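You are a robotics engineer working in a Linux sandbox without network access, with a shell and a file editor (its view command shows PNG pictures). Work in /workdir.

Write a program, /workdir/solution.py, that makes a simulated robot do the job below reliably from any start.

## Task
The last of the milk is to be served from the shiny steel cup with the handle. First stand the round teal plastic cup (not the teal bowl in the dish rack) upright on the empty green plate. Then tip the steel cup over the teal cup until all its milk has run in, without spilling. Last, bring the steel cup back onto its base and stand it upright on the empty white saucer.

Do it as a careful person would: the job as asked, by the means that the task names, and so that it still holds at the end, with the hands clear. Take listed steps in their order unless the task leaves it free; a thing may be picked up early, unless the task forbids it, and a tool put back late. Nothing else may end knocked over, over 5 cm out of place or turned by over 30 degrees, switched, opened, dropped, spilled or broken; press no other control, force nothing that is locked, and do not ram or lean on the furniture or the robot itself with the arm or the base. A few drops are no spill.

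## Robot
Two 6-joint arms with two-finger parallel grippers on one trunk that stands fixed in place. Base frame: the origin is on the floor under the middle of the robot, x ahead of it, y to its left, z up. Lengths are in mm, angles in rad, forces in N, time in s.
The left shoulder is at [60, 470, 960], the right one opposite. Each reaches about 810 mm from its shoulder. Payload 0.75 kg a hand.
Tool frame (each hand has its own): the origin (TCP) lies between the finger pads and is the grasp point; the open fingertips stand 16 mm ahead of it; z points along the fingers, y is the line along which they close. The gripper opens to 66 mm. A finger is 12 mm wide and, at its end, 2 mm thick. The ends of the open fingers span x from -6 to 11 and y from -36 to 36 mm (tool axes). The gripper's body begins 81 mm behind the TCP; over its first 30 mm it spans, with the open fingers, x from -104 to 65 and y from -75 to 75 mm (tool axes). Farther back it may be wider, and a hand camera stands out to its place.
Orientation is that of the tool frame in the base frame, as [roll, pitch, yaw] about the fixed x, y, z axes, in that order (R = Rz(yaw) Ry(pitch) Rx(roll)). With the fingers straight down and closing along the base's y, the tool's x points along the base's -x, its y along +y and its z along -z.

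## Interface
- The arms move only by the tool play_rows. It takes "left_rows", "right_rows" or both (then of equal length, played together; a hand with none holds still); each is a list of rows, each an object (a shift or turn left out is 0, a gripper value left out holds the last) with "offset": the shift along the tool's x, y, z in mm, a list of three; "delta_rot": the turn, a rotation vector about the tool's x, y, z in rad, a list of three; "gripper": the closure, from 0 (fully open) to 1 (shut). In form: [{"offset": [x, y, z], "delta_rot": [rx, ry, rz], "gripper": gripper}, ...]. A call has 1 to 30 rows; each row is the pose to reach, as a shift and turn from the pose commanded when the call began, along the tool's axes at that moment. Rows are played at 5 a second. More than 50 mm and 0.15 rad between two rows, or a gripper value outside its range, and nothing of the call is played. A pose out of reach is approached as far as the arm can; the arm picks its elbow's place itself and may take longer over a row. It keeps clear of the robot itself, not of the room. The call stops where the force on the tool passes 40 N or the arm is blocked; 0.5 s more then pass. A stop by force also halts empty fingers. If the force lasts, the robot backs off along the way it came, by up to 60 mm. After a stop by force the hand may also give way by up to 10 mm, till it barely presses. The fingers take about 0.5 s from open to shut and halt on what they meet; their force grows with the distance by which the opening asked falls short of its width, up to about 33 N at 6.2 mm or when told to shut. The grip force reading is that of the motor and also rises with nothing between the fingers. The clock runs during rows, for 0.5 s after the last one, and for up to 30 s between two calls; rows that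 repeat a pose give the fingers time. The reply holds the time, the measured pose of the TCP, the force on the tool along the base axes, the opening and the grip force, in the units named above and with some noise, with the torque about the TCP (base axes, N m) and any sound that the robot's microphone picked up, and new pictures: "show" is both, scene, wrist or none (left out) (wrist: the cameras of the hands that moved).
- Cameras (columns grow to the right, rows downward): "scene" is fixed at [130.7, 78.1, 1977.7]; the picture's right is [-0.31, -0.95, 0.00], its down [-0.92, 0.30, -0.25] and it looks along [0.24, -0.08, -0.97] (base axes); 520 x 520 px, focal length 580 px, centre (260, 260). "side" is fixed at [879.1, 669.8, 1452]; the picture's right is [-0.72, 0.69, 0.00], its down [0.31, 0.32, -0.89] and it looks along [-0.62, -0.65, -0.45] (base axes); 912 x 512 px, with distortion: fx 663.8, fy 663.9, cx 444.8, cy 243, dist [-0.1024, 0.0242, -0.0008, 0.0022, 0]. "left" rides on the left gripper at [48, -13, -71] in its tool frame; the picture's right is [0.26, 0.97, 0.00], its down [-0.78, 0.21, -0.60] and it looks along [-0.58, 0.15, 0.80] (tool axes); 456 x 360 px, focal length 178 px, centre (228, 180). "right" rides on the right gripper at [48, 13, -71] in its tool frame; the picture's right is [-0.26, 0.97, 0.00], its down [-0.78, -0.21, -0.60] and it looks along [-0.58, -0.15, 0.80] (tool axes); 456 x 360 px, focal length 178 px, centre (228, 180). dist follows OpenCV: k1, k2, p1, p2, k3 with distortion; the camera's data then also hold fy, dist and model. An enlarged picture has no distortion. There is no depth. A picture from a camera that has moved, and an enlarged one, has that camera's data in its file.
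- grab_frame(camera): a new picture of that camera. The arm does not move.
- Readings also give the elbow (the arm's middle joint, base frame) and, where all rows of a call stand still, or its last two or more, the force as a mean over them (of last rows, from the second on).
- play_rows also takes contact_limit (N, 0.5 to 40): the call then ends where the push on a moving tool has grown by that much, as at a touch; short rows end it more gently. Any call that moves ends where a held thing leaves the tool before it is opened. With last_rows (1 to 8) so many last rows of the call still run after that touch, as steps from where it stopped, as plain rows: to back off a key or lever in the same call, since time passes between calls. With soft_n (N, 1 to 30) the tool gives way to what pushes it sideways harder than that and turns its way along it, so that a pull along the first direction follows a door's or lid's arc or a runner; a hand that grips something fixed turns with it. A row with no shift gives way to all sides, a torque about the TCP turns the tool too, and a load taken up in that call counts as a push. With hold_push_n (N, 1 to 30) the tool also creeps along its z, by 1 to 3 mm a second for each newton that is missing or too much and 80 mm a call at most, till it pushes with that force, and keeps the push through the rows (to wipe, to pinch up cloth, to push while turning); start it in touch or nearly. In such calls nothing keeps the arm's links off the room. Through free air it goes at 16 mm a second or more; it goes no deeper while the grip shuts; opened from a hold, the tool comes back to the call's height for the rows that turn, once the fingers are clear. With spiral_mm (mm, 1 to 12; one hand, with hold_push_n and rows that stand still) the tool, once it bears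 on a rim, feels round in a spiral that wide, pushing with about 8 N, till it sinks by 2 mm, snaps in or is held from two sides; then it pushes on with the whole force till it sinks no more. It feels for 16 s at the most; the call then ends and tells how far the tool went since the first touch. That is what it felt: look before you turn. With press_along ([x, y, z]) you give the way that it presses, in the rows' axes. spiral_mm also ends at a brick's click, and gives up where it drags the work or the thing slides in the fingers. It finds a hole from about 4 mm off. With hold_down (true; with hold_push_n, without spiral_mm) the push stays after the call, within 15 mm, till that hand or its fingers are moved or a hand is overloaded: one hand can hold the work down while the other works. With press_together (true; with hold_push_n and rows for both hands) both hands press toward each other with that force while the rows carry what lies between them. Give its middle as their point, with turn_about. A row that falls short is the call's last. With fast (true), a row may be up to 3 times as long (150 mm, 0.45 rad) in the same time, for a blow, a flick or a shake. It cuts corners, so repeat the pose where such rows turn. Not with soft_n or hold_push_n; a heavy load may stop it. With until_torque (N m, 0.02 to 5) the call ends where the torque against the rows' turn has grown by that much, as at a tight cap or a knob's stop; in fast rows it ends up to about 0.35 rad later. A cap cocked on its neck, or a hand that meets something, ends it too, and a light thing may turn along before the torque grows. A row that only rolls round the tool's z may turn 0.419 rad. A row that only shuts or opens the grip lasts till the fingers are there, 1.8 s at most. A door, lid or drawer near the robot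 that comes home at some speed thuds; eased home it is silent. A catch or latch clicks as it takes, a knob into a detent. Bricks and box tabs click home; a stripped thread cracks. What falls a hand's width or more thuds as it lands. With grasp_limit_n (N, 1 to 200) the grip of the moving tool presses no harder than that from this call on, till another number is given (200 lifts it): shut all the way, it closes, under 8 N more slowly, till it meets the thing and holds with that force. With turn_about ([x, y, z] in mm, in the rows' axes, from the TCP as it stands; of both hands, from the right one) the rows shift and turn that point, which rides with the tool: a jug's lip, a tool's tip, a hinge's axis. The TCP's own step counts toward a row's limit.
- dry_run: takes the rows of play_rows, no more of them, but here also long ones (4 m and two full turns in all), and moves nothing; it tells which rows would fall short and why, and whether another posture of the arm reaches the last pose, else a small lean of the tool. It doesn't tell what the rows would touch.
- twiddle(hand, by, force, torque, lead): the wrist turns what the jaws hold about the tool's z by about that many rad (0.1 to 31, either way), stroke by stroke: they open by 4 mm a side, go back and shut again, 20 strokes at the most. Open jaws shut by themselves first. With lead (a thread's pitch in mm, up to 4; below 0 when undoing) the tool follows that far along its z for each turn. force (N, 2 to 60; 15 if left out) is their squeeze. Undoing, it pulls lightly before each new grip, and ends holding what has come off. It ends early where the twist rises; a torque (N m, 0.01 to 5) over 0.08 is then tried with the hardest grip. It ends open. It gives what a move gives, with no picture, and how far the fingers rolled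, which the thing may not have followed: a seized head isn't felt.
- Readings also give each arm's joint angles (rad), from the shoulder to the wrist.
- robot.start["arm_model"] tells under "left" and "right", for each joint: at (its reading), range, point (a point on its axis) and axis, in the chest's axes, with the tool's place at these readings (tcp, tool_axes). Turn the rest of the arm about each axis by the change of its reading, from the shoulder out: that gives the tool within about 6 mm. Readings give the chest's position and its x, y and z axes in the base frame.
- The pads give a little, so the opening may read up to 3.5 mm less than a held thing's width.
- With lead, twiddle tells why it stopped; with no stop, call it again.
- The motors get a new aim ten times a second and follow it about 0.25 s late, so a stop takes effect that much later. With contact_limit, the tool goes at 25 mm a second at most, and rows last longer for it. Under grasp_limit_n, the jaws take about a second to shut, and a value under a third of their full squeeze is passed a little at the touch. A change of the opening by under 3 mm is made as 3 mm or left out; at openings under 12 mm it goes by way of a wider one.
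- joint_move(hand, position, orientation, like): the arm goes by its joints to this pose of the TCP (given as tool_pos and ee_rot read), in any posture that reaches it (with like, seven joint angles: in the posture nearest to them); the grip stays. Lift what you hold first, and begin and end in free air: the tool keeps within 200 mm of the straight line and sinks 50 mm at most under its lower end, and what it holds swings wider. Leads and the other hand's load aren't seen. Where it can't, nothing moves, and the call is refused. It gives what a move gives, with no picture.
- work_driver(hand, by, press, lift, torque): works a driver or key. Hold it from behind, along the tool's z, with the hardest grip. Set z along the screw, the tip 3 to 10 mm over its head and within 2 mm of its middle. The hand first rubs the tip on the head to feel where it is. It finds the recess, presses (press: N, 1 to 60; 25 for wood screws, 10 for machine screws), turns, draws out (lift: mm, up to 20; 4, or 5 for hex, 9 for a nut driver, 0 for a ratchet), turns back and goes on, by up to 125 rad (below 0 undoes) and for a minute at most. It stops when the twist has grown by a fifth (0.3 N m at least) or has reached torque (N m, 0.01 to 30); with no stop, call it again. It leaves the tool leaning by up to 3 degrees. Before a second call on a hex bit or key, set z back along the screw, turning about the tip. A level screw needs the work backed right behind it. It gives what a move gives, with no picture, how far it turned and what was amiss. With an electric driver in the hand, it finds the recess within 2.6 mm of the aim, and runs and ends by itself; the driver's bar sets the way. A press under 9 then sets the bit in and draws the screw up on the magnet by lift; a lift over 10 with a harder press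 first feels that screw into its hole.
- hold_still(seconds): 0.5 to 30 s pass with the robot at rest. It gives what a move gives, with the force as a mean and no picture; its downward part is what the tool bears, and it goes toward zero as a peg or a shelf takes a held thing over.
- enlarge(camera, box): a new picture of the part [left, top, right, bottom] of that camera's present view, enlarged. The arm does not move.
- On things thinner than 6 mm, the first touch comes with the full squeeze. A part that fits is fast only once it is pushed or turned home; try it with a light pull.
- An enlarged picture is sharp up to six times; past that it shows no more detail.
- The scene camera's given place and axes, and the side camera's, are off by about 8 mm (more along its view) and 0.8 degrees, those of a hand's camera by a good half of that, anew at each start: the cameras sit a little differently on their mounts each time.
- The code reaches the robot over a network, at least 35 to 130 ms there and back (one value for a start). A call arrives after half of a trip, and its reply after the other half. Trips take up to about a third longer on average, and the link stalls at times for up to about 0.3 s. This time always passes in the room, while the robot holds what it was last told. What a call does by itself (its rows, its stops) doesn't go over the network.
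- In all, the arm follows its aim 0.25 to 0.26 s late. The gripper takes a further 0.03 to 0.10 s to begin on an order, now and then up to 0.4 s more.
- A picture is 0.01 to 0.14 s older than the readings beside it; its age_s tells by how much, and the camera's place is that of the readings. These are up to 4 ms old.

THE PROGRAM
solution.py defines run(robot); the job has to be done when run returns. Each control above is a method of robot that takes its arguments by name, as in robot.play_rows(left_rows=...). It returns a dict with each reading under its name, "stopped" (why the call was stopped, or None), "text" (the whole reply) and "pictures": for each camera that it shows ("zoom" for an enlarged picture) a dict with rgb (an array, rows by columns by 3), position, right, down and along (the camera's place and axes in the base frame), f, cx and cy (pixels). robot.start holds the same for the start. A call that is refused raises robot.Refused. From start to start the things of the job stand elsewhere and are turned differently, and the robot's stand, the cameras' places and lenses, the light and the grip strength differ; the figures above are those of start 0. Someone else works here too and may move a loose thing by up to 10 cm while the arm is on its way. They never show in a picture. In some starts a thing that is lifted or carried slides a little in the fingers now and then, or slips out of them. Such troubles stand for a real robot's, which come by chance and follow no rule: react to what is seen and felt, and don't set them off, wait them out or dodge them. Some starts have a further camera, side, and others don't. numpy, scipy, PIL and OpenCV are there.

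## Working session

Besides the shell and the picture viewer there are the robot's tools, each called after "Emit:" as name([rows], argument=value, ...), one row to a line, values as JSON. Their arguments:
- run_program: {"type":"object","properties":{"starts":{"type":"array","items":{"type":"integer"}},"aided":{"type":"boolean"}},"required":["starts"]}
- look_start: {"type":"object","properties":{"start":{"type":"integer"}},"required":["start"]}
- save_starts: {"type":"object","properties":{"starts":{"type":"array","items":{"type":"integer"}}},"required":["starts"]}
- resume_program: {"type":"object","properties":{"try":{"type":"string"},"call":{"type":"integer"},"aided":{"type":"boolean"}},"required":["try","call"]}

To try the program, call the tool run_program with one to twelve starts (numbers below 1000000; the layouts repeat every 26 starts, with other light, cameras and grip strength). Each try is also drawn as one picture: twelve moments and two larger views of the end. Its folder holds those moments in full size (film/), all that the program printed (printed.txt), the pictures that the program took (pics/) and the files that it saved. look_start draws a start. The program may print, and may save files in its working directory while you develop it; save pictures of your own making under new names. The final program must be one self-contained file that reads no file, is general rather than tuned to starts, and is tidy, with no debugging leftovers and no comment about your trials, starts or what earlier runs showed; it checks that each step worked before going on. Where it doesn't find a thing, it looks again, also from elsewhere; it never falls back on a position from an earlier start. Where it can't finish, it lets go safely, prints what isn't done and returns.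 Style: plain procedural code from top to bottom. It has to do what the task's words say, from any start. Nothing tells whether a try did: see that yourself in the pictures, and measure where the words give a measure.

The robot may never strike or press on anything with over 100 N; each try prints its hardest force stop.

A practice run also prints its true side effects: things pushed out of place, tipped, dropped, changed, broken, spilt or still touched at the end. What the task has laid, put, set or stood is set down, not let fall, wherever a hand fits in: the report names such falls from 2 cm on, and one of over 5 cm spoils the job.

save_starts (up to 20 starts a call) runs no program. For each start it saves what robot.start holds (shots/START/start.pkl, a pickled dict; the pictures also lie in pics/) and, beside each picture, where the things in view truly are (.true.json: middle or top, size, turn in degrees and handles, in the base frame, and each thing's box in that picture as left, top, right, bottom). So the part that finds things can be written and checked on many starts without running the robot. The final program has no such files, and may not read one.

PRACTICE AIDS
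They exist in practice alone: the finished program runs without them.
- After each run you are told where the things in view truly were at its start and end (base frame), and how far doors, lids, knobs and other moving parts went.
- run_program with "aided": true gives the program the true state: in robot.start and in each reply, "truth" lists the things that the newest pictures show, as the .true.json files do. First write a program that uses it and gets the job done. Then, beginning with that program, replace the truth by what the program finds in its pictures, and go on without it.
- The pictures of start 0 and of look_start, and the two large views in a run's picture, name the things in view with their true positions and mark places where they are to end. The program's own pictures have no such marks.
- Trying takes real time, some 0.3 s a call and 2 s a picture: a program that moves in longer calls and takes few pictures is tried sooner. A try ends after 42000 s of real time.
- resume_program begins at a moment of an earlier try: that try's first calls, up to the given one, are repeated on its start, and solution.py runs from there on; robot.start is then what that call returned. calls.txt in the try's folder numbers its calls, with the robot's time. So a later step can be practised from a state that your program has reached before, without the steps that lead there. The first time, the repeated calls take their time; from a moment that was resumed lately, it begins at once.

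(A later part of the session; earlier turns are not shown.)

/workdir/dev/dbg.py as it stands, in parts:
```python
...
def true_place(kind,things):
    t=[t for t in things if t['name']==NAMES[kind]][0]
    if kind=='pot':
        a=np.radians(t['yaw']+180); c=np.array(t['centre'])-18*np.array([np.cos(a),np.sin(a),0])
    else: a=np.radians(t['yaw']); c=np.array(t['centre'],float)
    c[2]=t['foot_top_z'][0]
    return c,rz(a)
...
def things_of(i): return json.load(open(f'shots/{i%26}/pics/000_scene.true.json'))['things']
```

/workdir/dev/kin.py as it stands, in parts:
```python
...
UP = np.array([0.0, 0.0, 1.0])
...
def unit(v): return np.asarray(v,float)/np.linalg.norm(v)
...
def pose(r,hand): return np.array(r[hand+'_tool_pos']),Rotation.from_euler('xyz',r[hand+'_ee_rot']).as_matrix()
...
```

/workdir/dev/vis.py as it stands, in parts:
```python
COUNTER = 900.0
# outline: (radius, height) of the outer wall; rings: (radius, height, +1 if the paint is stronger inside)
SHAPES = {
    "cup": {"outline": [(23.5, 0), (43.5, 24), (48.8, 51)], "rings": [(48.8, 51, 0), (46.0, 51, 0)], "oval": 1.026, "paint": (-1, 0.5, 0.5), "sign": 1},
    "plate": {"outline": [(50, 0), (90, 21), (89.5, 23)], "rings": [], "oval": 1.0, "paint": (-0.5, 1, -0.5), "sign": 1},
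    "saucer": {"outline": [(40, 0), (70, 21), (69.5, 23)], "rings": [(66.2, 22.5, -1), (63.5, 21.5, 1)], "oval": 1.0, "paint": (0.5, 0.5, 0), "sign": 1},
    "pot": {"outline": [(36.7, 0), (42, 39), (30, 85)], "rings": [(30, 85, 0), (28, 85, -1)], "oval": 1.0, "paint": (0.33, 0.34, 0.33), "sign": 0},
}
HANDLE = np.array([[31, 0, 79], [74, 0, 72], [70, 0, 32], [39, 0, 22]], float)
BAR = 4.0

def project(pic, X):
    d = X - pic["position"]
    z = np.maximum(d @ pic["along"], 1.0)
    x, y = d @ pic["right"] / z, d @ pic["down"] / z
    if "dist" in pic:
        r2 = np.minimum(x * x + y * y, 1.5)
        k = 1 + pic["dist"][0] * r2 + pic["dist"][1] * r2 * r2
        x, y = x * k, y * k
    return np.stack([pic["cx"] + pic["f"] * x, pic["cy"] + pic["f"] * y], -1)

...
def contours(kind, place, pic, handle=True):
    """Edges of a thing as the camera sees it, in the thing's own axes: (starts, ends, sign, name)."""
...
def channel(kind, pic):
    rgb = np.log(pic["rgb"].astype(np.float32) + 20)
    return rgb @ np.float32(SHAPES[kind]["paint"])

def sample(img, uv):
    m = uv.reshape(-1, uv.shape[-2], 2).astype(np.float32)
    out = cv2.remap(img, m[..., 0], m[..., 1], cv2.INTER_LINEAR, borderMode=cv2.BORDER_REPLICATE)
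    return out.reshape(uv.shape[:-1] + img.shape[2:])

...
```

Emit:
run_program(starts=[0,2,9,12,17,24], aided=true)

```text
start 0: the program ran to its end; ended at 51 s after 42 calls; force stops 0; side effects: none; picture: runs/007_start0/film.png
truly, at the start (base frame, mm): plastic cup middle [509.0, -271.0, 925.0], turned 111.0 degrees; bread plate middle [345.0, -33.0, 911.0], turned 155.0 degrees; milk pot middle [567.0, 137.0, 942.0], turned -159.0 degrees; saucer middle [391.0, 285.0, 911.0], turned -105.0 degrees; wiping cloth middle [564.0, 350.0, 901.0], its own corners [[516.0, 451.0, 901.0], [514.0, 253.0, 901.0], [519.0, 250.0, 903.0], [517.0, 449.0, 904.0]], 53% lying open; strawberry middle [625.0, 514.0, 917.0], turned -91.0 degrees; fruit dish middle [640.0, 510.0, 921.0], turned -90.0 degrees; strawberry middle [657.0, 510.0, 920.0], turned -90.0 degrees; pestle middle [620.0, 680.0, 970.0], turned -90.0 degrees; milk jug middle [657.0, 340.0, 960.0], turned 0.0 degrees
truly, at the end (base frame, mm): plastic cup middle [509.0, -271.0, 925.0], turned 111.0 degrees; bread plate middle [345.0, -33.0, 911.0], turned 155.0 degrees; milk pot middle [567.0, 137.0, 942.0], turned -159.0 degrees; saucer middle [391.0, 285.0, 911.0], turned -105.0 degrees; wiping cloth middle [564.0, 350.0, 901.0], its own corners [[516.0, 451.0, 901.0], [514.0, 253.0, 901.0], [519.0, 250.0, 903.0], [517.0, 449.0, 904.0]], 53% lying open; milk jug middle [657.0, 340.0, 960.0], turned 0.0 degrees
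 t 9.8 p [ 498.2  169.3 1141.8] err [-0.1  2.8 -3.3] [0.7 0.5 0.2] q [-0.6   0.23  1.1   0.    1.21 -0.  ] dq [ 0.1  0.2 -0.   0.3  0.7 -0. ] F [-15.5, 11.7, -9.3] open 66.0 0.1
 t 12.9 p [ 502.9  162.3 1081.3] err [  5.   -4.5 -17.3] [ 1.7  1.7 -0.2] q [-0.61  0.15  1.48  0.01  0.76  0.  ] dq [-0.2  2.7 -1.3  0.4  1.   0.1] F [16.1, -13.2, 4.3] open 66.0 0.0
 t 16.1 p [ 518.9  151.7 1047.9] err [ 0.7 -1.   4. ] [ 0.5 -0.1 -0.3] q [-0.61  0.22  1.53  0.    0.62  0.  ] dq [-0.1  0.3 -1.2  0.3  1.1  0.2] F [1.8, -0.8, 5.5] open 66.0 0.1
 t 19.1 p [ 491.1  133.7 1080.2] err [-2.5  2.8 -1.4] [ 0.4  0.2 -0. ] q [-0.86  0.3   1.3   0.65  1.07 -1.03] dq [-0.  -0.4  0.8 -0.   0.   0.2] F [-11.0, 13.7, -6.3] open 66.0 0.0
 t 22.2 p [ 529.5  183.3 1079.5] err [-0.5 -0.1 -2.1] [ 0.9 -0.1  0.1] q [-0.36  0.31  1.28 -0.63  1.07  1.02] dq [-0.4  0.2 -0.1  1.2 -0.1 -0.5] F [-6.7, 1.8, -0.5] open 66.0 0.1
 t 35.1 p [ 454.8 -297.6 1102.1] err [ 3.5 -1.  -9. ] [-0.9  1.2 -0.1] q [ 0.41 -0.13  1.69 -0.    1.    0.  ] dq [-0.2  1.4 -0.3 -0.3  0.4  0. ] F [14.1, 5.9, 7.5] open 66.0 0.1
 t 38.2 p [ 454.3 -295.9 1056.9] err [ 3.5  0.9 -7.7] [-1.   1.3 -0.3] q [ 0.42 -0.19  1.98 -0.02  0.6   0.01] dq [ 0.2  1.7 -0.9 -0.9  0.8  0.7] F [13.6, 4.8, 4.6] open 66.0 0.1
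 t 41.4 p [ 473.4 -287.2 1015.5] err [-0.  -0.4  5.6] [-0.2 -0.3 -0.3] q [ 0.42 -0.1   2.04 -0.02  0.42  0.02] dq [ 0.2 -0.4 -0.6 -1.2  0.9  1.1] F [2.0, -1.0, 7.3] open 66.0 0.1
 t 44.6 p [ 475.9 -319.3 1047. ] err [-3.4 -0.2 -0.6] [-0.4  0.2 -0.2] q [ 0.09 -0.02  1.84  0.76  0.95 -1.26] dq [ 0.3 -0.4  0.5 -0.8 -0.1  0.7] F [-13.0, -0.2, -2.6] open 66.0 0.0
 t 47.6 p [ 452.8 -261.6 1047.9] err [-0.6 -0.9  0.3] [0.2 0.1 0.1] q [ 0.74 -0.02  1.83 -0.76  0.95  1.26] dq [-0.1 -0.1  0.2  0.3 -0.3 -0.3] F [-2.9, -5.1, 1.8] open 66.0 0.1

start 2: the program ran to its end; ended at 54 s after 42 calls; force stops 0; side effects: none; picture: runs/007_start2/film.png
truly, at the start (base frame, mm): plastic cup middle [613.0, -105.0, 925.0], turned 4.0 degrees; bread plate middle [434.0, -158.0, 911.0], turned 86.0 degrees; milk pot middle [582.0, 72.0, 942.0], turned 153.0 degrees; saucer middle [335.0, 157.0, 911.0], turned -21.0 degrees; wiping cloth middle [564.0, 350.0, 901.0], its own corners [[516.0, 451.0, 901.0], [514.0, 253.0, 901.0], [519.0, 250.0, 903.0], [517.0, 449.0, 904.0]], 53% lying open; strawberry middle [625.0, 514.0, 917.0], turned -91.0 degrees; fruit dish middle [640.0, 510.0, 921.0], turned -90.0 degrees; strawberry middle [657.0, 510.0, 920.0], turned -90.0 degrees; pestle middle [620.0, 680.0, 970.0], turned -90.0 degrees; milk jug middle [657.0, 340.0, 960.0], turned 0.0 degrees
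truly, at the end (base frame, mm): plastic cup middle [613.0, -105.0, 925.0], turned 4.0 degrees; bread plate middle [434.0, -158.0, 911.0], turned 86.0 degrees; milk pot middle [582.0, 72.0, 942.0], turned 153.0 degrees; saucer middle [335.0, 157.0, 911.0], turned -21.0 degrees; wiping cloth middle [564.0, 350.0, 901.0], its own corners [[516.0, 451.0, 901.0], [514.0, 253.0, 901.0], [519.0, 250.0, 903.0], [517.0, 449.0, 904.0]], 53% lying open; strawberry middle [625.0, 514.0, 917.0], turned -91.0 degrees; fruit dish middle [640.0, 510.0, 921.0], turned -90.0 degrees; pestle middle [620.0, 680.0, 970.0], turned -90.0 degrees; milk jug middle [657.0, 340.0, 960.0], turned 0.0 degrees
 t 10.4 p [ 515.   122.2 1141.1] err [-1.   3.5 -4. ] [1.  0.7 0.1] q [-0.65  0.43  0.81  0.01  1.31  0.  ] dq [0.1 0.1 0.3 0.4 0.7 0.2] F [-16.0, 14.0, -10.1] open 65.9 0.1
 t 13.7 p [ 519.6  116.5 1078.2] err [  4.1  -2.5 -20.4] [2.  1.7 0.2] q [-0.66  0.3   1.28  0.01  0.82 -0.  ] dq [-0.1  2.5 -0.8  0.8  1.1 -0.3] F [15.4, -13.1, 4.9] open 65.9 0.1
 t 17.2 p [ 535.   104.3 1045.9] err [-0.2  0.4  2. ] [ 0.5 -0.1  0.2] q [-0.66  0.36  1.32  0.02  0.68 -0.01] dq [-0.2  0.1 -0.6  0.9  0.7 -0.6] F [2.7, -1.2, 6.4] open 65.9 0.1
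 t 20.4 p [ 508.8   84.  1078.3] err [-0.7  0.6 -3.3] [ 0.6  0.3 -0.2] q [-0.89  0.47  1.03  0.61  1.14 -0.94] dq [ 0.   0.1  0.2 -0.1  0.1  0.4] F [-11.7, 16.1, -7.0] open 65.9 0.1
 t 23.6 p [ 548.2  134.7 1078. ] err [-0.3  0.7 -3.6] [1.1 0.1 0.1] q [-0.43  0.47  1.02 -0.59  1.14  0.94] dq [-0.3  0.2 -0.2  1.4  0.3 -0.7] F [-19.3, 7.1, -7.6] open 65.9 0.0
 t 37.1 p [ 557.8 -142.9 1108.6] err [-2.5 -3.1 -2.5] [-0.9  0.7 -0.2] q [ 0.58  0.49  0.81 -0.01  1.24  0.  ] dq [-0.  -0.1  0.3 -0.4  0.9  0. ] F [-19.4, -13.5, -9.6] open 65.9 0.1
 t 40.4 p [ 563.7 -138.6 1040.7] err [  3.8   1.5 -23.9] [-1.9  2.  -0.1] q [ 0.58  0.39  1.26 -0.01  0.75  0.  ] dq [ 0.1  2.7 -0.8 -0.8  0.8  0.3] F [20.7, 12.2, 3.5] open 65.9 0.1
 t 43.8 p [ 580.1 -127.3 1009.9] err [-0.4 -0.9  0. ] [-0.8  0.2 -0.1] q [ 0.58  0.46  1.27 -0.01  0.63  0.  ] dq [ 0.1  0.2 -0.6 -0.8  1.1  0.3] F [-7.9, -4.7, 2.0] open 65.9 0.1
 t 47.1 p [ 590.7 -157.4 1043.9] err [-0.9 -0.  -3.7] [-0.7  0.2 -0.1] q [ 0.37  0.57  0.98  0.61  1.09 -0.96] dq [ 0.2  0.2  0.1 -0.8 -0.   0.4] F [-23.3, -7.8, -7.3] open 65.9 0.0
 t 50.3 p [ 556.2 -105.2 1043.6] err [-0.2 -1.1 -4. ] [-0.5  0.6  0.3] q [ 0.8   0.57  0.98 -0.61  1.09  0.96] dq [-0.2  0.3 -0.   0.5  0.2 -0.7] F [-12.3, -14.2, -4.6] open 65.9 0.1

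start 9: the program ran to its end; ended at 52 s after 42 calls; force stops 0; side effects: none; picture: runs/007_start9/film.png
truly, at the start (base frame, mm): plastic cup middle [674.0, -377.0, 925.0], turned 57.0 degrees; bread plate middle [343.0, -263.0, 911.0], turned 175.0 degrees; milk pot middle [598.0, -198.0, 942.0], turned -15.0 degrees; saucer middle [329.0, 49.0, 911.0], turned 17.0 degrees; pestle middle [620.0, 480.0, 970.0], turned -90.0 degrees; dried chilli middle [560.0, 630.0, 906.0], turned -90.0 degrees; dried chilli middle [595.0, 629.0, 904.0], turned -80.0 degrees
truly, at the end (base frame, mm): plastic cup middle [674.0, -377.0, 925.0], turned 57.0 degrees; bread plate middle [343.0, -263.0, 911.0], turned 175.0 degrees; milk pot middle [598.0, -198.0, 942.0], turned -15.0 degrees; saucer middle [329.0, 49.0, 911.0], turned 17.0 degrees; pestle middle [620.0, 480.0, 970.0], turned -90.0 degrees; dried chilli middle [560.0, 630.0, 906.0], turned -90.0 degrees; dried chilli middle [595.0, 629.0, 904.0], turned -80.0 degrees; strawberry middle [625.0, 313.0, 917.0], turned -91.0 degrees; fruit dish middle [640.0, 310.0, 921.0], turned -90.0 degrees
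truly, parts that move: blender dial turns from 0 (shut) to 120 (open) degrees: 0 at the start, 0 to 0 on the way, 0 at the end
 t 20.9 p [ 556.8 -232.5 1142.1] err [-1.7 -2.5 -3. ] [-0.3  0.7  0.1] q [ 0.44  0.31  0.98  0.    1.25 -0.  ] dq [-0.2 -0.1  0.4  0.2  0.6 -0.3] F [-19.9, -9.6, -12.0] open 66.0 0.0
 t 24.0 p [ 562.1 -228.9 1083.1] err [  4.1   1.4 -15.5] [-1.   1.8  0.1] q [ 0.45  0.21  1.4   0.    0.78 -0.  ] dq [-0.1  2.2 -0.9  0.1  0.9 -0.3] F [19.8, 9.1, 6.8] open 66.0 0.0
 t 27.2 p [ 580.4 -219.6 1049.7] err [ 0.1 -0.1  5.8] [-0.  -0.1  0.2] q [ 0.45  0.28  1.44  0.    0.64 -0.  ] dq [ 0.  -0.1 -0.9  0.2  0.9 -0.3] F [3.5, 1.4, 8.0] open 66.0 0.1
 t 30.3 p [ 585.1 -251.8 1080.2] err [-2.1 -0.1 -1.4] [-0.3  0.4 -0.1] q [ 0.21  0.38  1.18  0.62  1.1  -0.99] dq [ 0.1 -0.2  0.3 -0.5 -0.1  0.4] F [-21.9, -1.8, -8.7] open 66.0 0.0
 t 33.3 p [ 558.6 -196.2 1080. ] err [-0.9 -2.1 -1.6] [-0.1  0.6  0.3] q [ 0.69  0.38  1.18 -0.62  1.1   0.98] dq [-0.3 -0.2  0.3  0.6 -0.1 -0.8] F [-10.8, -10.8, -5.1] open 66.0 0.1
 t 36.4 p [ 614.5 -385.  1085.9] err [  2.9   1.4 -25.2] [-0.1  2.8 -0.3] q [0.15 0.34 1.12 0.   1.12 0.01] dq [ 0.1  2.1  0.6 -0.   0.1  0.4] F [-0.6, 0.2, -8.5] open 66.0 0.0
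 t 39.6 p [ 615.  -385.8 1048.2] err [  3.9   0.7 -16.4] [-0.1  2.1 -0. ] q [ 0.15  0.24  1.48  0.    0.68 -0.  ] dq [-0.   2.2 -0.9  0.2  0.8 -0.1] F [21.5, 3.4, 4.3] open 66.0 0.1
 t 42.8 p [ 635.4 -382.4 1014.1] err [-0.1  0.4  4.2] [ 0.1 -0.   0. ] q [ 0.15  0.31  1.5   0.    0.55 -0.  ] dq [-0.  -0.1 -0.7  0.2  0.8 -0.1] F [1.4, 0.5, 6.9] open 66.0 0.1
 t 45.9 p [ 631.6 -415.7 1044.7] err [-1.  -0.1 -2.9] [ 0.1  0.2 -0.1] q [-0.09  0.4   1.26  0.67  1.01 -1.06] dq [-0.1  0.1  0.5  0.1 -0.2 -0.2] F [-21.5, 3.0, -7.0] open 66.0 0.0
 t 48.9 p [ 622.3 -353.1 1045.6] err [-0.8 -0.7 -2. ] [0.3 0.8 0.2] q [ 0.39  0.4   1.25 -0.65  1.02  1.04] dq [-0.2  0.1 -0.1  1.   0.  -1. ] F [-10.6, -5.1, -2.0] open 66.0 0.1

start 12: the program ran to its end; ended at 57 s after 47 calls; force stops 0; side effects: none; picture: runs/007_start12/film.png
truly, at the start (base frame, mm): plastic cup middle [598.0, -138.0, 925.0], turned -163.0 degrees; bread plate middle [354.0, -82.0, 911.0], turned 108.0 degrees; milk pot middle [513.0, 103.0, 942.0], turned 162.0 degrees; saucer middle [307.0, 143.0, 911.0], turned -10.0 degrees; wiping cloth middle [564.0, 300.0, 901.0], its own corners [[516.0, 401.0, 901.0], [514.0, 203.0, 901.0], [519.0, 200.0, 903.0], [517.0, 399.0, 904.0]], 53% lying open; strawberry middle [625.0, 464.0, 917.0], turned -91.0 degrees; pestle middle [620.0, 630.0, 970.0], turned -90.0 degrees; fruit dish middle [640.0, 460.0, 921.0], turned -90.0 degrees; strawberry middle [657.0, 460.0, 920.0], turned -90.0 degrees
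truly, at the end (base frame, mm): plastic cup middle [598.0, -138.0, 925.0], turned -163.0 degrees; bread plate middle [354.0, -82.0, 911.0], turned 108.0 degrees; milk pot middle [513.0, 103.0, 942.0], turned 162.0 degrees; saucer middle [307.0, 143.0, 911.0], turned -10.0 degrees; wiping cloth middle [564.0, 300.0, 901.0], its own corners [[516.0, 401.0, 901.0], [514.0, 203.0, 901.0], [519.0, 200.0, 903.0], [517.0, 399.0, 904.0]], 53% lying open; strawberry middle [625.0, 464.0, 917.0], turned -91.0 degrees; pestle middle [620.0, 630.0, 970.0], turned -90.0 degrees; fruit dish middle [640.0, 460.0, 921.0], turned -90.0 degrees; strawberry middle [657.0, 460.0, 920.0], turned -90.0 degrees
truly, parts that move: cutlery unit top drawer slides from 0 (shut) to 576 (open) mm: 0 at the start, 0 to 0 on the way, 0 at the end; blender dial turns from 0 (shut) to 120 (open) degrees: 0 at the start, 0 to 0 on the way, 0 at the end
 t 9.4 p [ 445.8  150.9 1143.2] err [-1.5  2.1 -1.9] [1.1 0.4 0.1] q [-0.7   0.12  1.26  0.01  1.17 -0.  ] dq [-0.2  0.2 -0.2  0.8  1.1 -0.2] F [-10.2, 9.8, -7.3] open 66.0 0.1
 t 12.5 p [ 449.6  145.9 1083.7] err [  2.7  -3.3 -14.9] [1.5 1.4 0.2] q [-0.7   0.04  1.62  0.02  0.73 -0.02] dq [-0.3  2.1 -0.6  0.9  0.6 -0.9] F [12.5, -12.0, 4.3] open 66.0 0.1
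 t 15.5 p [ 465.2  134.3 1046.7] err [-0.7  0.9  2.8] [ 0.5 -0.2 -0.1] q [-0.7   0.11  1.67  0.01  0.58 -0.  ] dq [-0.2 -0.1 -0.4  0.6  0.7 -0.1] F [0.8, -2.0, 5.6] open 66.0 0.0
 t 18.5 p [ 439.1  115.8 1078.6] err [-0.5  2.  -3. ] [ 0.5  0.3 -0.4] q [-0.96  0.2   1.44  0.67  1.04 -1.07] dq [ 0.2 -0.1  0.7 -0.1 -0.3  0.6] F [-7.3, 14.2, -5.1] open 66.0 0.0
 t 21.5 p [ 478.4  163.4 1078.5] err [-1.9  0.4 -3.1] [0.9 0.1 0.2] q [-0.43  0.2   1.44 -0.65  1.05  1.06] dq [-0.4  0.   0.2  1.2 -0.  -0.7] F [-13.6, 5.5, -5.2] open 66.0 0.1
 t 34.9 p [ 459.5   55.4 1090.1] err [ 1.9 -2.3 -8.5] [-1.6  0.7 -0.2] q [ 0.92  0.67  0.64 -0.01  1.08 -0.  ] dq [-0.2  1.2 -1.1 -0.4  1.7 -0.1] F [-16.2, -21.9, -8.4] open 66.0 0.1
 t 38.0 p [ 472.8   76.7 1041.7] err [ 0.3 -0.8 -2.2] [-0.8 -0.1 -0.2] q [ 0.93  0.75  0.66 -0.01  0.95  0.  ] dq [ 0.1  0.5 -0.7 -0.7  0.8  0.1] F [3.1, 3.7, 6.6] open 66.0 0.0
 t 41.0 p [ 548.1 -166.5 1093.3] err [  3.8   4.6 -17.8] [-1.3  1.3  0.2] q [ 0.56  0.39  1.03 -0.01  1.14  0.  ] dq [ 0.3  2.2 -0.6 -0.5  0.2 -0. ] F [16.5, 12.0, 4.1] open 66.0 0.1
 t 44.1 p [ 546.8 -169.2 1046.9] err [  3.    2.2 -17.7] [-1.6  1.7 -0. ] q [ 0.56  0.28  1.42 -0.01  0.7   0.  ] dq [ 0.2  2.2 -0.8 -0.7  0.9  0.3] F [17.7, 10.0, 3.3] open 66.0 0.0
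 t 47.1 p [ 565.  -157.  1011.3] err [0.1 1.4 1.4] [-0.5 -0.1  0.1] q [ 0.56  0.36  1.44 -0.01  0.56  0.  ] dq [ 0.2  0.3 -0.8 -0.7  0.7  0.3] F [1.6, 1.1, 6.0] open 66.0 0.1
 t 50.1 p [ 573.6 -188.9 1043.6] err [-1.4  0.8 -4. ] [-0.6  0.3 -0.1] q [ 0.32  0.44  1.19  0.64  1.03 -1.03] dq [ 0.4  0.1  0.3 -0.7 -0.3  0.5] F [-18.8, -5.0, -4.8] open 66.0 0.2
 t 53.2 p [ 541.5 -135.5 1042.9] err [ 0.  -0.2 -4.7] [-0.4  0.4  0.1] q [ 0.79  0.45  1.18 -0.65  1.03  1.03] dq [-0.   0.5  0.   0.1  0.1 -0.2] F [-13.7, -14.2, -5.3] open 66.0 0.0

start 17: the program ran to its end; ended at 43 s after 35 calls; force stops 0; side effects: none; picture: runs/007_start17/film.png
truly, at the start (base frame, mm): plastic cup middle [614.0, -181.0, 925.0], turned -131.0 degrees; bread plate middle [346.0, -210.0, 911.0], turned 61.0 degrees; milk pot middle [592.0, -13.0, 942.0], turned -6.0 degrees; saucer middle [320.0, 173.0, 911.0], turned -90.0 degrees; pestle middle [620.0, 580.0, 970.0], turned -90.0 degrees; strawberry middle [625.0, 413.0, 917.0], turned -91.0 degrees; fruit dish middle [640.0, 410.0, 921.0], turned -90.0 degrees; wiping cloth middle [564.0, 250.0, 901.0], its own corners [[516.0, 351.0, 901.0], [514.0, 152.0, 901.0], [519.0, 150.0, 903.0], [517.0, 349.0, 904.0]], 53% lying open
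truly, at the end (base frame, mm): plastic cup middle [614.0, -181.0, 925.0], turned -131.0 degrees; bread plate middle [346.0, -210.0, 911.0], turned 61.0 degrees; milk pot middle [592.0, -13.0, 942.0], turned -6.0 degrees; saucer middle [320.0, 173.0, 911.0], turned -90.0 degrees; pestle middle [620.0, 580.0, 970.0], turned -90.0 degrees; fruit dish middle [640.0, 410.0, 921.0], turned -90.0 degrees; wiping cloth middle [564.0, 250.0, 901.0], its own corners [[516.0, 351.0, 901.0], [514.0, 152.0, 901.0], [519.0, 150.0, 903.0], [517.0, 349.0, 904.0]], 53% lying open; strawberry middle [657.0, 410.0, 920.0], turned -90.0 degrees
truly, parts that move: blender dial turns from 0 (shut) to 120 (open) degrees: 0 at the start, 0 to 0 on the way, 0 at the end
 t 20.8 p [ 559.2  -59.3 1097.3] err [-1.7 -3.8 -1.3] [-0.3  0.8 -0.2] q [ 0.69  0.58  0.78  0.    1.01 -0.  ] dq [-0.2 -0.3  0.4  0.3  0.7 -0.1] F [-19.9, -18.0, -10.1] open 66.0 0.0
 t 24.1 p [ 580.5  -41.2 1049.1] err [ 0.6 -1.5  5.2] [ 0.3 -0.1 -0.1] q [ 0.69  0.68  0.78  0.    0.89 -0.  ] dq [-0.2 -0.1 -0.8  0.2  0.6 -0.1] F [1.2, 0.5, 4.8] open 66.0 0.0
 t 27.2 p [ 561.7 -206.2 1095.9] err [  3.6   4.  -15.2] [-0.3  1.2  0.1] q [0.48 0.35 1.09 0.   1.12 0.  ] dq [ 0.1  1.7 -0.1  0.3 -0.4  0. ] F [21.0, 11.2, 6.6] open 66.0 0.0
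 t 30.5 p [ 559.8 -209.  1049.3] err [  2.2   1.4 -15.3] [-0.5  1.8  0.1] q [ 0.48  0.24  1.47  0.01  0.68 -0.  ] dq [-0.   1.8 -0.5  0.5  0.5 -0.3] F [18.2, 9.9, 3.5] open 66.0 0.0
 t 33.7 p [ 579.3 -198.4 1016.3] err [-0.2  0.6  6.4] [ 0.5 -0.2 -0. ] q [ 0.48  0.32  1.48  0.01  0.55 -0.01] dq [-0.  -0.3 -0.5  0.7  0.4 -0.5] F [3.3, 2.2, 6.6] open 66.0 0.0
 t 36.8 p [ 585.7 -231.3 1047.3] err [-1.7 -0.4 -0.3] [ 0.1  0.2 -0.1] q [ 0.24  0.41  1.24  0.67  1.02 -1.05] dq [-0.  -0.1  0.4  0.2 -0.1  0.1] F [-20.3, -3.4, -5.5] open 66.0 0.0
 t 40.0 p [ 555.6 -173.6 1048. ] err [-2.2  0.7  0.4] [0.3 0.3 0.3] q [ 0.72  0.41  1.23 -0.65  1.02  1.05] dq [ 0.  -0.3  0.3  0.6 -0.2 -0.4] F [-11.1, -11.1, -4.3] open 66.0 0.1

start 24: the program ran to its end; ended at 51 s after 39 calls; force stops 0; side effects: none; picture: runs/007_start24/film.png
truly, at the start (base frame, mm): plastic cup middle [597.0, -23.0, 925.0], turned 28.0 degrees; bread plate middle [386.0, -52.0, 911.0], turned -101.0 degrees; milk pot middle [585.0, 190.0, 942.0], turned -161.0 degrees; saucer middle [315.0, 226.0, 911.0], turned -23.0 degrees; wiping cloth middle [564.0, 400.0, 901.0], its own corners [[516.0, 501.0, 901.0], [514.0, 303.0, 901.0], [519.0, 300.0, 903.0], [517.0, 499.0, 904.0]], 53% lying open
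truly, at the end (base frame, mm): plastic cup middle [597.0, -23.0, 925.0], turned 28.0 degrees; bread plate middle [386.0, -52.0, 911.0], turned -101.0 degrees; milk pot middle [585.0, 190.0, 942.0], turned -161.0 degrees; saucer middle [315.0, 226.0, 911.0], turned -23.0 degrees; wiping cloth middle [564.0, 400.0, 901.0], its own corners [[516.0, 501.0, 901.0], [514.0, 303.0, 901.0], [519.0, 300.0, 903.0], [517.0, 499.0, 904.0]], 53% lying open; strawberry middle [625.0, 564.0, 917.0], turned -91.0 degrees; fruit dish middle [640.0, 560.0, 921.0], turned -90.0 degrees; milk jug middle [657.0, 390.0, 960.0], turned 0.0 degrees; strawberry middle [657.0, 560.0, 920.0], turned -90.0 degrees
truly, parts that move: blender dial turns from 0 (shut) to 120 (open) degrees: 0 at the start, 0 to 0 on the way, 0 at the end
 t 10.8 p [ 511.5  218.8 1144. ] err [-1.5  3.7 -1.1] [0.  0.8 0.1] q [-0.5   0.18  1.18 -0.01  1.19  0.  ] dq [ 0.5 -0.1  0.1 -0.5  0.6  0.3] F [-12.5, 8.3, -9.2] open 65.9 0.1
 t 14.0 p [ 515.9  214.8 1086.8] err [  3.4  -0.5 -11.8] [ 0.4  1.7 -0.1] q [-0.51  0.09  1.55 -0.01  0.74  0.01] dq [ 0.4  1.6 -0.5 -0.8  0.6  0.6] F [15.1, -7.9, 4.7] open 65.9 0.2
 t 17.2 p [ 533.5  204.2 1049.5] err [-0.6  1.   5.6] [-0.5 -0.1 -0. ] q [-0.51  0.16  1.6  -0.02  0.59  0.01] dq [ 0.3 -0.3 -0.5 -0.9  0.5  0.7] F [1.4, -0.8, 6.8] open 65.9 0.0
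 t 20.3 p [ 510.   180.8 1082.7] err [-1.6  1.6  1.1] [-0.5  0.3 -0.2] q [-0.77  0.25  1.36  0.65  1.06 -1.04] dq [ 0.3 -0.4  0.4 -0.8 -0.2  0.6] F [-11.0, 12.9, -7.2] open 65.9 0.0
 t 23.4 p [ 542.6  234.8 1082. ] err [-0.4 -0.1  0.4] [0.  0.3 0.1] q [-0.25  0.26  1.35 -0.66  1.06  1.04] dq [-0.1  0.2 -0.3  0.2  0.3 -0.4] F [1.5, -0.5, 3.2] open 65.9 0.1
 t 36.6 p [ 545.6  -68.2 1058.7] err [-2.5 -4.5 -5.9] [-1.1  0.7 -0.2] q [ 0.69  0.48  1.07 -0.01  0.83  0.  ] dq [-0.1 -0.2  1.  -0.6  0.5  0.2] F [-16.1, -13.8, -5.8] open 65.9 0.0
 t 39.8 p [ 566.9  -50.  1005.8] err [-0.2 -2.1 -4.1] [-1.   0.4 -0.1] q [ 0.7   0.61  1.04 -0.01  0.73  0.  ] dq [ 0.   0.4 -0.4 -0.6  1.1  0.2] F [-13.7, -12.1, -1.1] open 65.9 0.0
 t 42.9 p [ 582.5  -77.2 1043.6] err [ 0.9  0.2 -4. ] [-1.   0.1 -0.4] q [ 0.49  0.79  0.59  0.55  1.23 -0.84] dq [ 0.2  0.9 -1.4 -1.3  0.7  0.9] F [-28.9, -13.8, -9.0] open 65.9 0.1
 t 46.0 p [ 542.6  -27.5 1031.3] err [  1.9   0.8 -16.3] [-1.3  0.8  0.1] q [ 0.9   0.8   0.62 -0.58  1.21  0.86] dq [-0.1  1.5  0.1 -0.1 -0.1 -0.2] F [13.1, 17.1, 6.0] open 65.9 0.0
```

```bash
cd /workdir; cat > dev/t2.py <<'E'
for f in ('kin','vis','dbg'): exec(open(f'dev/{f}.py').read())
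def intool(pic,read,hand):
    p,R=pose(read,hand); return dict(pic,position=R.T@(pic['position']-p),right=R.T@pic['right'],down=R.T@pic['down'],along=R.T@pic['along'])
def ray(pic,uv): return unit(pic['along']+(uv[0]-pic['cx'])/pic['f']*pic['right']+(uv[1]-pic['cy'])/pic['f']*pic['down'])
def tips(pic,opening):
    g=cv2.GaussianBlur(pic['rgb'].max(2).astype(np.float32),(0,0),0.7); out=[]
    for s in (-1,1):
        inside=project(pic,np.array([8,s*(opening/2+4.5),-6.0])); tip=project(pic,np.array([11,s*(opening/2+1),16.0]))
        d=unit(project(pic,np.array([12,s*(opening/2+0.5),16.0]))-tip)
        k=pic['f']/100
        Y,X=np.indices(g.shape); near=np.hypot(X-tip[0],Y-tip[1])<22*k
        lo,hi=np.percentile(g[near],[4,70]); m=((g<lo+0.35*(hi-lo))&near).astype(np.uint8)
        m=cv2.morphologyEx(m,cv2.MORPH_OPEN,np.ones((3,3),np.uint8))
        n,lab,st,_=cv2.connectedComponentsWithStats(m); P=np.argwhere(lab==1+np.argmax(st[1:,4]))[:,::-1]
        t=P@d; out.append(P[t>t.max()-1.0].mean(0))
    return out
if __name__=='__main__':
  allA=[]
  for f in sorted(glob.glob('runs/007_*/log.pkl')):
    L=pickle.load(open(f,'rb'))
    for hand in ('left','right'):
        F=[e for e in L if e['tag']=='fing' and e['cam']==hand]; rays=[]
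        for e in F:
            pic=intool(e['pic'],e['read'],hand); o=e['read'][hand+'_opening']
            rays.append((o,[ray(pic,t) for t in tips(pic,o)],pic['position']))
        res=[]
        for i,s in enumerate((-1,1)):
            A=np.stack([rays[1][1][i],-rays[0][1][i]],1); b=np.array([0,s*(rays[1][0]-rays[0][0])/2,0])
            t,r,_,_=np.linalg.lstsq(A,b,rcond=None); res.append(rays[1][2]+t[0]*rays[1][1][i])
        print(f[5:16],hand,rays[1][2].round(1),[r.round(1) for r in res],round(res[1][1]-res[0][1],1))
        allA.append(res)
  print(np.mean(allA,0),np.std(allA,0))
  A=[]
  for i in range(40):
    s=pickle.load(open(f'shots/{i}/start.pkl','rb'))
    for hand in ('left','right'):
        pic=intool(s['pictures'][hand],s,hand); r=[ray(pic,t) for t in tips(pic,66)]
        t,rr,_,_=np.linalg.lstsq(np.stack([r[1],-r[0]],1),np.array([0,68.5,0]),rcond=None)
        m=pic['position']+(t[0]*r[1]+t[1]*r[0])/2
        if rr[0]<1.5: A.append(m)
  print(len(A),np.median(A,0),np.mean(A,0),np.std(A,0)); print(pic['right'],pic['down'],pic['along'],pic['position'])
E
python3 dev/t2.py
```

```text
007_start0/ left [ 48.7 -13.8 -71.5] [array([  7.6, -39.5,  17.6]), array([ 8.1, 27.2, 15.8])] 66.7
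007_start0/ right [ 47.9  12.2 -71.4] [array([ 10.1, -33.3,  13.1]), array([ 24.7,  24.6, -18.4])] 57.8
007_start12 left [ 49.  -12.7 -71. ] [array([  7. , -30.5,  21.3]), array([ 6.5, 37. , 20.5])] 67.4
007_start12 right [ 48.3  12.5 -71.3] [array([  8.3, -35.1,  14.7]), array([ 7.3, 31.9, 16.6])] 67.0
007_start17 left [ 47.3 -12.6 -71. ] [array([ 10.3, -34.2,  13.4]), array([10.6, 32.8, 12. ])] 67.0
007_start17 right [ 47.7  13.1 -71.1] [array([  9.3, -30.3,  13.2]), array([ 8.7, 36.5, 14.6])] 66.8
007_start2/ left [ 48.2 -13.  -71.1] [array([  5.9, -37.5,  18.4]), array([ 6.1, 28.7, 16.7])] 66.3
007_start2/ right [ 48.1  12.3 -71.2] [array([  4.5, -35.2,  16. ]), array([ 4.4, 31.1, 16.8])] 66.4
007_start24 left [ 47.2 -13.6 -70.9] [array([  9.5, -34.4,  16.4]), array([ 9.6, 31.8, 14. ])] 66.2
007_start24 right [ 47.5  12.5 -71.1] [array([  3.6, -37.7,  12.5]), array([ 2.6, 28. , 16.7])] 65.7
007_start9/ left [ 47.6 -11.8 -71.1] [array([  9.1, -28.4,  12.7]), array([ 8.7, 38.8, 13.2])] 67.2
007_start9/ right [ 48.1  13.4 -71.7] [array([  3.8, -36.2,  17.4]), array([ 4.3, 30.9, 17.9])] 67.2
[[  7.43001567 -34.35531629  15.54384   ]
 [  8.47500126  31.61211004  13.01898894]] [[2.34261222 3.16646588 2.64287803]
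 [5.39560602 4.0460481  9.7262473 ]]
71 [ 7.85162738 -0.74134508 16.25390346] [ 7.86342899 -0.35179226 16.62653736] [3.68603772 3.13867663 3.74352708]
[-0.25573133  0.96682434 -0.00137458] [-0.77499513 -0.20575202 -0.59757723] [-0.5778892  -0.15167566  0.80182157] [ 47.98581744  12.18786519 -71.07824749]
```

```bash
cd /workdir; python3 - <<'E'
import re
s=open('dev/vis.py').read()
a=s.index('SHAPES = {'); b=s.index('def project')
s=s[:a]+'''SHAPES = {
    "cup": {"outline": [(23.5, 0), (43.5, 24), (48.8, 51)], "rings": [(48.8, 51, 0), (46.0, 51, 0)], "oval": 1.026, "paint": (-0.7, 0, 0), "sign": 1},
    "plate": {"outline": [(60, 9), (90, 21), (89.5, 23)], "rings": [], "oval": 1.0, "paint": (-0.5, 1, -0.5), "sign": 1},
    "saucer": {"outline": [(45, 9), (70, 21), (69.5, 23)], "rings": [(65.2, 22.5, -1), (63.0, 22, 1)], "oval": 1.0, "paint": (0.5, 0.5, 0), "sign": 1},
    "pot": {"outline": [(37, 0), (42, 39), (30, 85)], "rings": [(30, 85, 0), (28.3, 85, -1)], "oval": 1.0, "paint": (0.33, 0.34, 0.33), "sign": 0},
}
HANDLE = np.array([[31, 0, 79], [74.5, 0, 72.5], [70, 0, 35], [39, 0, 23]], float)
BAR = 4.2

'''+s[b:]
s+='''
def slopes(kind, pic, blur):
    """The picture's edge directions, as vectors of length 1 where an edge is clear."""
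    img = cv2.GaussianBlur(channel(kind, pic), (0, 0), blur)
    g = np.dstack([cv2.Sobel(img, cv2.CV_32F, 1, 0), cv2.Sobel(img, cv2.CV_32F, 0, 1)]) * (blur / 8)
    g /= np.sqrt((g * g).sum(2, keepdims=True) + SHAPES[kind].get("faint", 0.012) ** 2)
    if "mask" in pic:
        g *= pic["mask"][..., None]
    g[:2], g[-2:], g[:, :2], g[:, -2:] = 0, 0, 0, 0
    return g

def edge_model(kind, place, pic, handle, every=1, only=None):
    parts = [p for p in contours(kind, place, pic, handle) if only in (None, p[3])]
    if not parts:
        return np.zeros((0, 3)), np.zeros((0, 2)), np.zeros(0)
    a, b = (place[0] + np.vstack([p[i] for p in parts])[::every] @ place[1].T for i in (0, 1))
    sign = np.concatenate([np.full(len(p[0]), p[2]) for p in parts])[::every]
    t = project(pic, b) - project(pic, a)
    return (a + b) / 2, np.stack([-t[:, 1], t[:, 0]], 1) / np.maximum(np.linalg.norm(t, axis=1), 1e-6)[:, None], sign

def agreement(field, uv, inward, sign):
    g = sample(field, uv)
    along = g[..., 0] * inward[:, 0] + g[..., 1] * inward[:, 1]
    across = g[..., 0] * inward[:, 1] - g[..., 1] * inward[:, 0]
    return np.where(sign == 0, along ** 2 - across ** 2, sign * along * np.abs(along))

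def search(kind, pic, R, lo, hi, heights=(0,), count=4, handle=False):
    """The likeliest places of an upright thing between the corners lo and hi of the counter."""
    found, fields = [], {}
    H, W = pic["rgb"].shape[:2]
    tile = np.clip(np.linalg.norm(pic["position"] - np.r_[(lo + hi) / 2, COUNTER]) / 5, 60, 160)
    xs, ys = (np.linspace(lo[i], hi[i], int(np.ceil((hi[i] - lo[i]) / tile)) + 1) for i in (0, 1))
    for x0, x1 in zip(xs[:-1], xs[1:]):
        for y0, y1 in zip(ys[:-1], ys[1:]):
            mid = np.array([(x0 + x1) / 2, (y0 + y1) / 2, COUNTER])
            depth = np.dot(mid + 30 * UP - pic["position"], pic["along"])
            if depth < 80 or np.any(np.abs(project(pic, mid + 30 * UP) - (W / 2, H / 2)) > np.array([W, H]) / 2 + 0.7 * tile * pic["f"] / depth):
                continue
            scale = pic["f"] / depth
            blur = max(0.7, round(2 * np.log2(1.1 * scale)) / 2 and 2 ** (round(2 * np.log2(1.1 * scale)) / 2) or 1.0)
            if blur not in fields:
                fields[blur] = slopes(kind, pic, blur)
            step = max(2.0, 1.1 / scale)
            P, N, sign = edge_model(kind, (mid, R), pic, handle, 2)
            for z in heights:
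                D = np.stack(np.meshgrid(np.arange(x0, x1, step), np.arange(y0, y1, step), [COUNTER + z]), -1).reshape(-1, 3)
                score = agreement(fields[blur], project(pic, (D - mid)[:, None] + P), N, sign).mean(1)
                for _ in range(2):
                    i = np.argmax(score)
                    found.append((score[i], D[i]))
                    score[np.linalg.norm(D - D[i], axis=1) < 15] = -1
    best = []
    for s, c in sorted(found, key=lambda f: -f[0]):
        if len(best) < count and all(np.linalg.norm(c - b[1]) > 12 for b in best):
            best.append((s, c))
    return best
'''
open('dev/vis.py','w').write(s)
E
cat > dev/t3.py <<'E'
for f in ('kin','vis','dbg'): exec(open(f'dev/{f}.py').read())
import time
from multiprocessing import Pool
def one(i):
    s=pickle.load(open(f'shots/{i}/start.pkl','rb')); o=f'{i:2d}'
    for cam in ('scene','side'):
        for kind in SHAPES:
            t=time.time(); b=search(kind,s['pictures'][cam],np.eye(3),np.array([220,-520.]),np.array([820,480.]),count=6)
            c=true_place(kind,things_of(i))[0]
            ok=[(k,x) for k,x in enumerate(b) if np.linalg.norm(x[1]-c)<(45 if cam=='scene' else 110)]; bad=[x for x in b if np.linalg.norm(x[1]-c)>=(60 if cam=='scene' else 110)]
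            o+=f" {kind[:2]} "+(f"{ok[0][1][0]:.2f}" if ok else ' -- ')+(f"/{bad[0][0]:.2f}" if bad else '/ -- ')+(f" {np.linalg.norm(ok[0][1][1]-c):2.0f}" if ok else '   ')+('!' if not ok or ok[0][0] else ' ')
        o+='|'
    return o+f' {time.time()-t:.1f}'
with Pool(2) as p:
    for o in p.imap(one,range(40)): print(o)
E
OMP_NUM_THREADS=1 OPENBLAS_NUM_THREADS=1 python3 dev/t3.py
```

```text
 0 cu 0.90/0.31 17  pl 0.76/0.21 16  sa 0.73/0.15 16  po 0.39/0.41 11!| cu 0.78/0.37  9  pl 0.85/0.30  7  sa 0.72/0.22  6  po 0.63/0.33  6 | 1.0
 1 cu 0.92/0.31  8  pl 0.96/ --   5  sa 0.73/0.20  7  po 0.54/0.55  7!| cu 0.66/0.53  3  pl 0.93/0.34  5  sa 0.40/0.33  6  po 0.71/0.44  4 | 1.0
 2 cu 0.85/0.29 18  pl 0.96/0.22 17  sa 0.71/0.16 18  po 0.53/0.55 19!| cu 0.74/0.48 13  pl 0.89/0.26 17  sa 0.20/0.29 20! po 0.63/0.44 20 | 1.0
 3 cu 0.85/0.29 20  pl 0.49/0.22 22  sa 0.62/0.16 19  po 0.43/0.51 17!| cu 0.73/0.38 31  pl 0.90/0.30 23  sa 0.51/0.27 16  po 0.53/0.33 19 | 1.0
 4 cu 0.87/0.32 29  pl 0.46/0.25 20  sa 0.42/0.16 27  po 0.59/0.43 28 | cu 0.85/0.37  1  pl 0.93/0.24  5  sa  -- /0.17   ! po 0.73/0.40  2 | 1.0
 5 cu 0.90/0.31 12  pl 0.95/0.21 13  sa 0.60/0.19 13  po 0.37/0.54 12!| cu 0.78/0.39 15  pl 0.86/0.30 20  sa 0.18/0.29 23! po 0.76/0.41 21 | 0.9
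 6 cu 0.90/0.34 29  pl 0.81/0.23 23  sa 0.56/0.19 23  po 0.64/0.61 29 | cu 0.79/0.39  3  pl 0.91/0.25  8  sa 0.59/0.18  6  po 0.44/0.59  4!| 1.0
 7 cu 0.86/0.30 23  pl 0.94/0.32 23  sa 0.55/0.20 25  po 0.53/0.58 23!| cu 0.73/0.48  3  pl 0.80/0.28  5  sa 0.44/0.33  9  po 0.83/0.50  3 | 1.0
 8 cu 0.84/0.34 20  pl 0.94/0.22 14  sa 0.46/0.15 14  po 0.36/0.62 14!| cu 0.85/0.43  7  pl 0.91/0.24  6  sa  -- /0.20   ! po 0.70/0.42  6 | 1.0
 9 cu 0.93/0.41 13  pl 0.57/0.31 10  sa 0.59/0.22  6  po 0.41/0.61 25!| cu 0.78/0.47 26  pl 0.86/0.34 15  sa 0.49/0.27 12  po 0.73/0.38 20 | 1.0
10 cu 0.80/0.36 30  pl 0.80/0.19 24  sa 0.68/0.15 17  po 0.32/0.37 27!| cu 0.87/0.60  5  pl 0.90/0.21 10  sa 0.41/0.19 17  po 0.54/0.42  8 | 1.1
11 cu 0.86/0.40 16  pl 0.64/0.23 12  sa 0.64/0.14 10  po 0.51/0.48 13 | cu 0.77/0.38 18  pl 0.88/0.35 12  sa 0.54/0.27  9  po 0.71/0.39 14 | 1.1
12 cu 0.90/0.37  9  pl 0.69/ --   3  sa 0.37/0.15  8  po 0.47/0.42 10 | cu 0.87/0.42 13  pl 0.78/0.26 12  sa 0.31/0.17 12  po 0.76/0.42 17 | 0.9
13 cu 0.93/0.39 19  pl 0.88/0.20 15  sa 0.47/0.20 14  po 0.42/0.53 20!| cu 0.73/0.37 10  pl 0.64/0.27  7  sa 0.21/0.31  7! po 0.63/0.43 11 | 0.9
14 cu 0.92/0.34  3  pl 0.94/0.15  4  sa 0.62/0.20  4  po 0.46/0.45  1 | cu 0.78/0.33 11  pl 0.64/0.25  7  sa 0.31/0.20 16  po 0.79/0.40 20 | 0.9
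15 cu 0.85/0.42 10  pl 0.92/0.22  9  sa 0.50/0.20  7  po 0.64/0.56  8 | cu 0.75/0.52  3  pl 0.91/0.28  7  sa 0.49/0.27  7  po 0.56/0.40  2 | 0.9
16 cu 0.83/0.43 12  pl 0.94/0.24  7  sa 0.39/0.17  3  po 0.44/0.47  6!| cu 0.83/0.50  4  pl 0.70/0.31  5  sa 0.26/0.20 15  po 0.86/0.54 14 | 1.0
17 cu 0.83/0.39 21  pl 0.85/0.21 25  sa 0.66/0.15 26  po 0.42/0.38 23 | cu 0.73/0.44  7  pl 0.93/0.21 12  sa 0.54/0.22  5  po 0.40/0.40  5 | 0.9
18 cu 0.89/0.42 12  pl 0.54/0.26 11  sa 0.27/0.17 10  po  -- /0.50   !| cu 0.78/0.41 16  pl 0.84/0.27 17  sa 0.27/0.20 20  po 0.81/0.54 29 | 1.0
19 cu 0.86/0.42 10  pl 0.56/0.23 11  sa 0.47/0.18 15  po 0.54/0.49 15 | cu 0.69/0.45 34  pl 0.68/0.29 36  sa  -- /0.33   ! po 0.58/0.55 50 | 0.8
20 cu 0.83/0.41 16  pl 0.84/0.19 15  sa 0.71/0.18 13  po 0.33/0.43 15!| cu 0.83/0.40  6  pl 0.95/0.25  4  sa 0.22/0.28  5! po 0.68/0.39  8 | 1.0
21 cu 0.83/0.28 25  pl 0.82/0.20 18  sa 0.82/0.19 20  po 0.52/0.33 21 | cu 0.63/0.57 24  pl 0.84/0.27  5  sa 0.54/0.29  4  po 0.51/0.49 21 | 1.0
22 cu 0.85/0.29  5  pl 0.88/0.22  8  sa 0.52/0.16 11  po 0.48/0.58  9!| cu 0.54/0.58  4! pl 0.70/0.26  5  sa 0.41/0.23  8  po 0.83/0.53 12 | 1.0
23 cu 0.84/0.32 13  pl 0.92/0.22 13  sa 0.76/0.14 12  po 0.52/0.41 15 | cu 0.79/0.36 18  pl 0.74/0.29 14  sa 0.66/0.19  7  po 0.77/0.33 11 | 1.0
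24 cu 0.82/0.39 13  pl 0.96/0.27 15  sa 0.49/0.19 10  po 0.41/0.52 10!| cu 0.79/0.49 14  pl 0.84/0.30  9  sa 0.30/0.18 10  po 0.82/0.46 22 | 1.1
25 cu 0.84/0.36  9  pl 0.79/ --  11  sa 0.75/0.16  9  po 0.36/0.36  8 | cu 0.85/0.41  5  pl 0.98/0.24  6  sa  -- /0.22   ! po 0.66/0.44  5 | 1.0
26 cu 0.91/0.34 22  pl 0.87/0.21 24  sa 0.61/0.15 24  po 0.37/0.40 26!| cu 0.71/0.46  7  pl 0.93/0.33  2  sa 0.70/0.19  1  po 0.49/0.57  2!| 1.0
27 cu 0.95/0.34 16  pl 0.94/ --  16  sa 0.73/0.17 17  po 0.50/0.67 16!| cu 0.73/0.57  2  pl 0.92/0.27  5  sa  -- /0.20   ! po 0.70/0.52  7 | 1.1
28 cu 0.75/0.29 19  pl 0.91/0.21 24  sa 0.32/0.24 29  po 0.52/0.35 24 | cu 0.78/0.39 13  pl 0.91/0.30  8  sa 0.26/0.29  7! po 0.73/0.34 23 | 1.0
29 cu 0.81/0.46 28  pl 0.88/0.22 22  sa 0.72/0.16 27  po 0.53/0.46 27 | cu 0.79/0.53 11  pl 0.85/0.37  7  sa 0.27/0.31  6! po 0.66/0.51  7 | 0.9
30 cu 0.59/0.32  7  pl 0.44/0.21  5  sa 0.65/0.16  2  po 0.29/0.53  6!| cu 0.74/0.40 19  pl 0.94/0.30 21  sa 0.31/0.22 30  po 0.74/0.49 24 | 0.8
31 cu 0.86/0.36 10  pl 0.84/0.22  2  sa 0.60/0.15  2  po 0.56/0.36  6 | cu 0.51/0.45 13  pl 0.90/0.37 24  sa 0.28/0.25 15  po 0.72/0.42  9 | 1.0
32 cu 0.84/0.52  6  pl 0.87/0.17  6  sa 0.58/0.14  9  po 0.49/0.55  9!| cu 0.85/0.33  7  pl 0.92/0.29  9  sa 0.34/0.20 10  po 0.75/0.40  9 | 1.0
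33 cu 0.88/0.45 12  pl 0.77/0.25 11  sa 0.49/0.18  8  po 0.48/0.54 10!| cu 0.77/0.41  5  pl 0.93/0.26  9  sa 0.16/0.21 25! po 0.60/0.38  8 | 0.9
34 cu 0.77/0.34 21  pl 0.93/0.21 21  sa 0.76/0.15 20  po 0.38/0.40 21!| cu 0.83/0.57  5  pl 0.93/0.26  5  sa 0.24/0.25 11! po 0.70/0.46  6 | 0.9
35 cu 0.77/0.41 13  pl 0.84/0.21 11  sa 0.77/0.15 10  po 0.46/0.49 13!| cu 0.81/0.54  6  pl 0.92/0.24  1  sa 0.45/0.23  3  po 0.75/0.40  6 | 1.0
36 cu 0.92/0.33  4  pl 0.67/0.24  1  sa 0.58/0.17  1  po 0.44/0.58  1!| cu 0.88/0.61  2  pl 0.91/0.20  4  sa 0.41/0.23 10  po 0.52/0.35  6 | 1.0
37 cu 0.88/0.38 13  pl 0.65/0.25  7  sa 0.54/0.15  6  po 0.61/0.54 11 | cu 0.75/0.58  1  pl 0.85/0.25  7  sa 0.19/0.30 22! po 0.71/0.51  3 | 1.0
38 cu 0.81/0.39  6  pl 0.95/0.23  7  sa 0.41/0.15 12  po 0.38/0.49 10!| cu 0.83/0.39 28  pl 0.72/0.29 29  sa 0.35/0.17 27  po 0.74/0.42 37 | 0.9
39 cu 0.90/0.37  5  pl 0.97/0.20  4  sa 0.60/0.30  0  po 0.65/0.52  5 | cu 0.73/0.37 15  pl 0.93/0.27 15  sa 0.53/0.20 14  po 0.55/0.33 11 | 0.9
```

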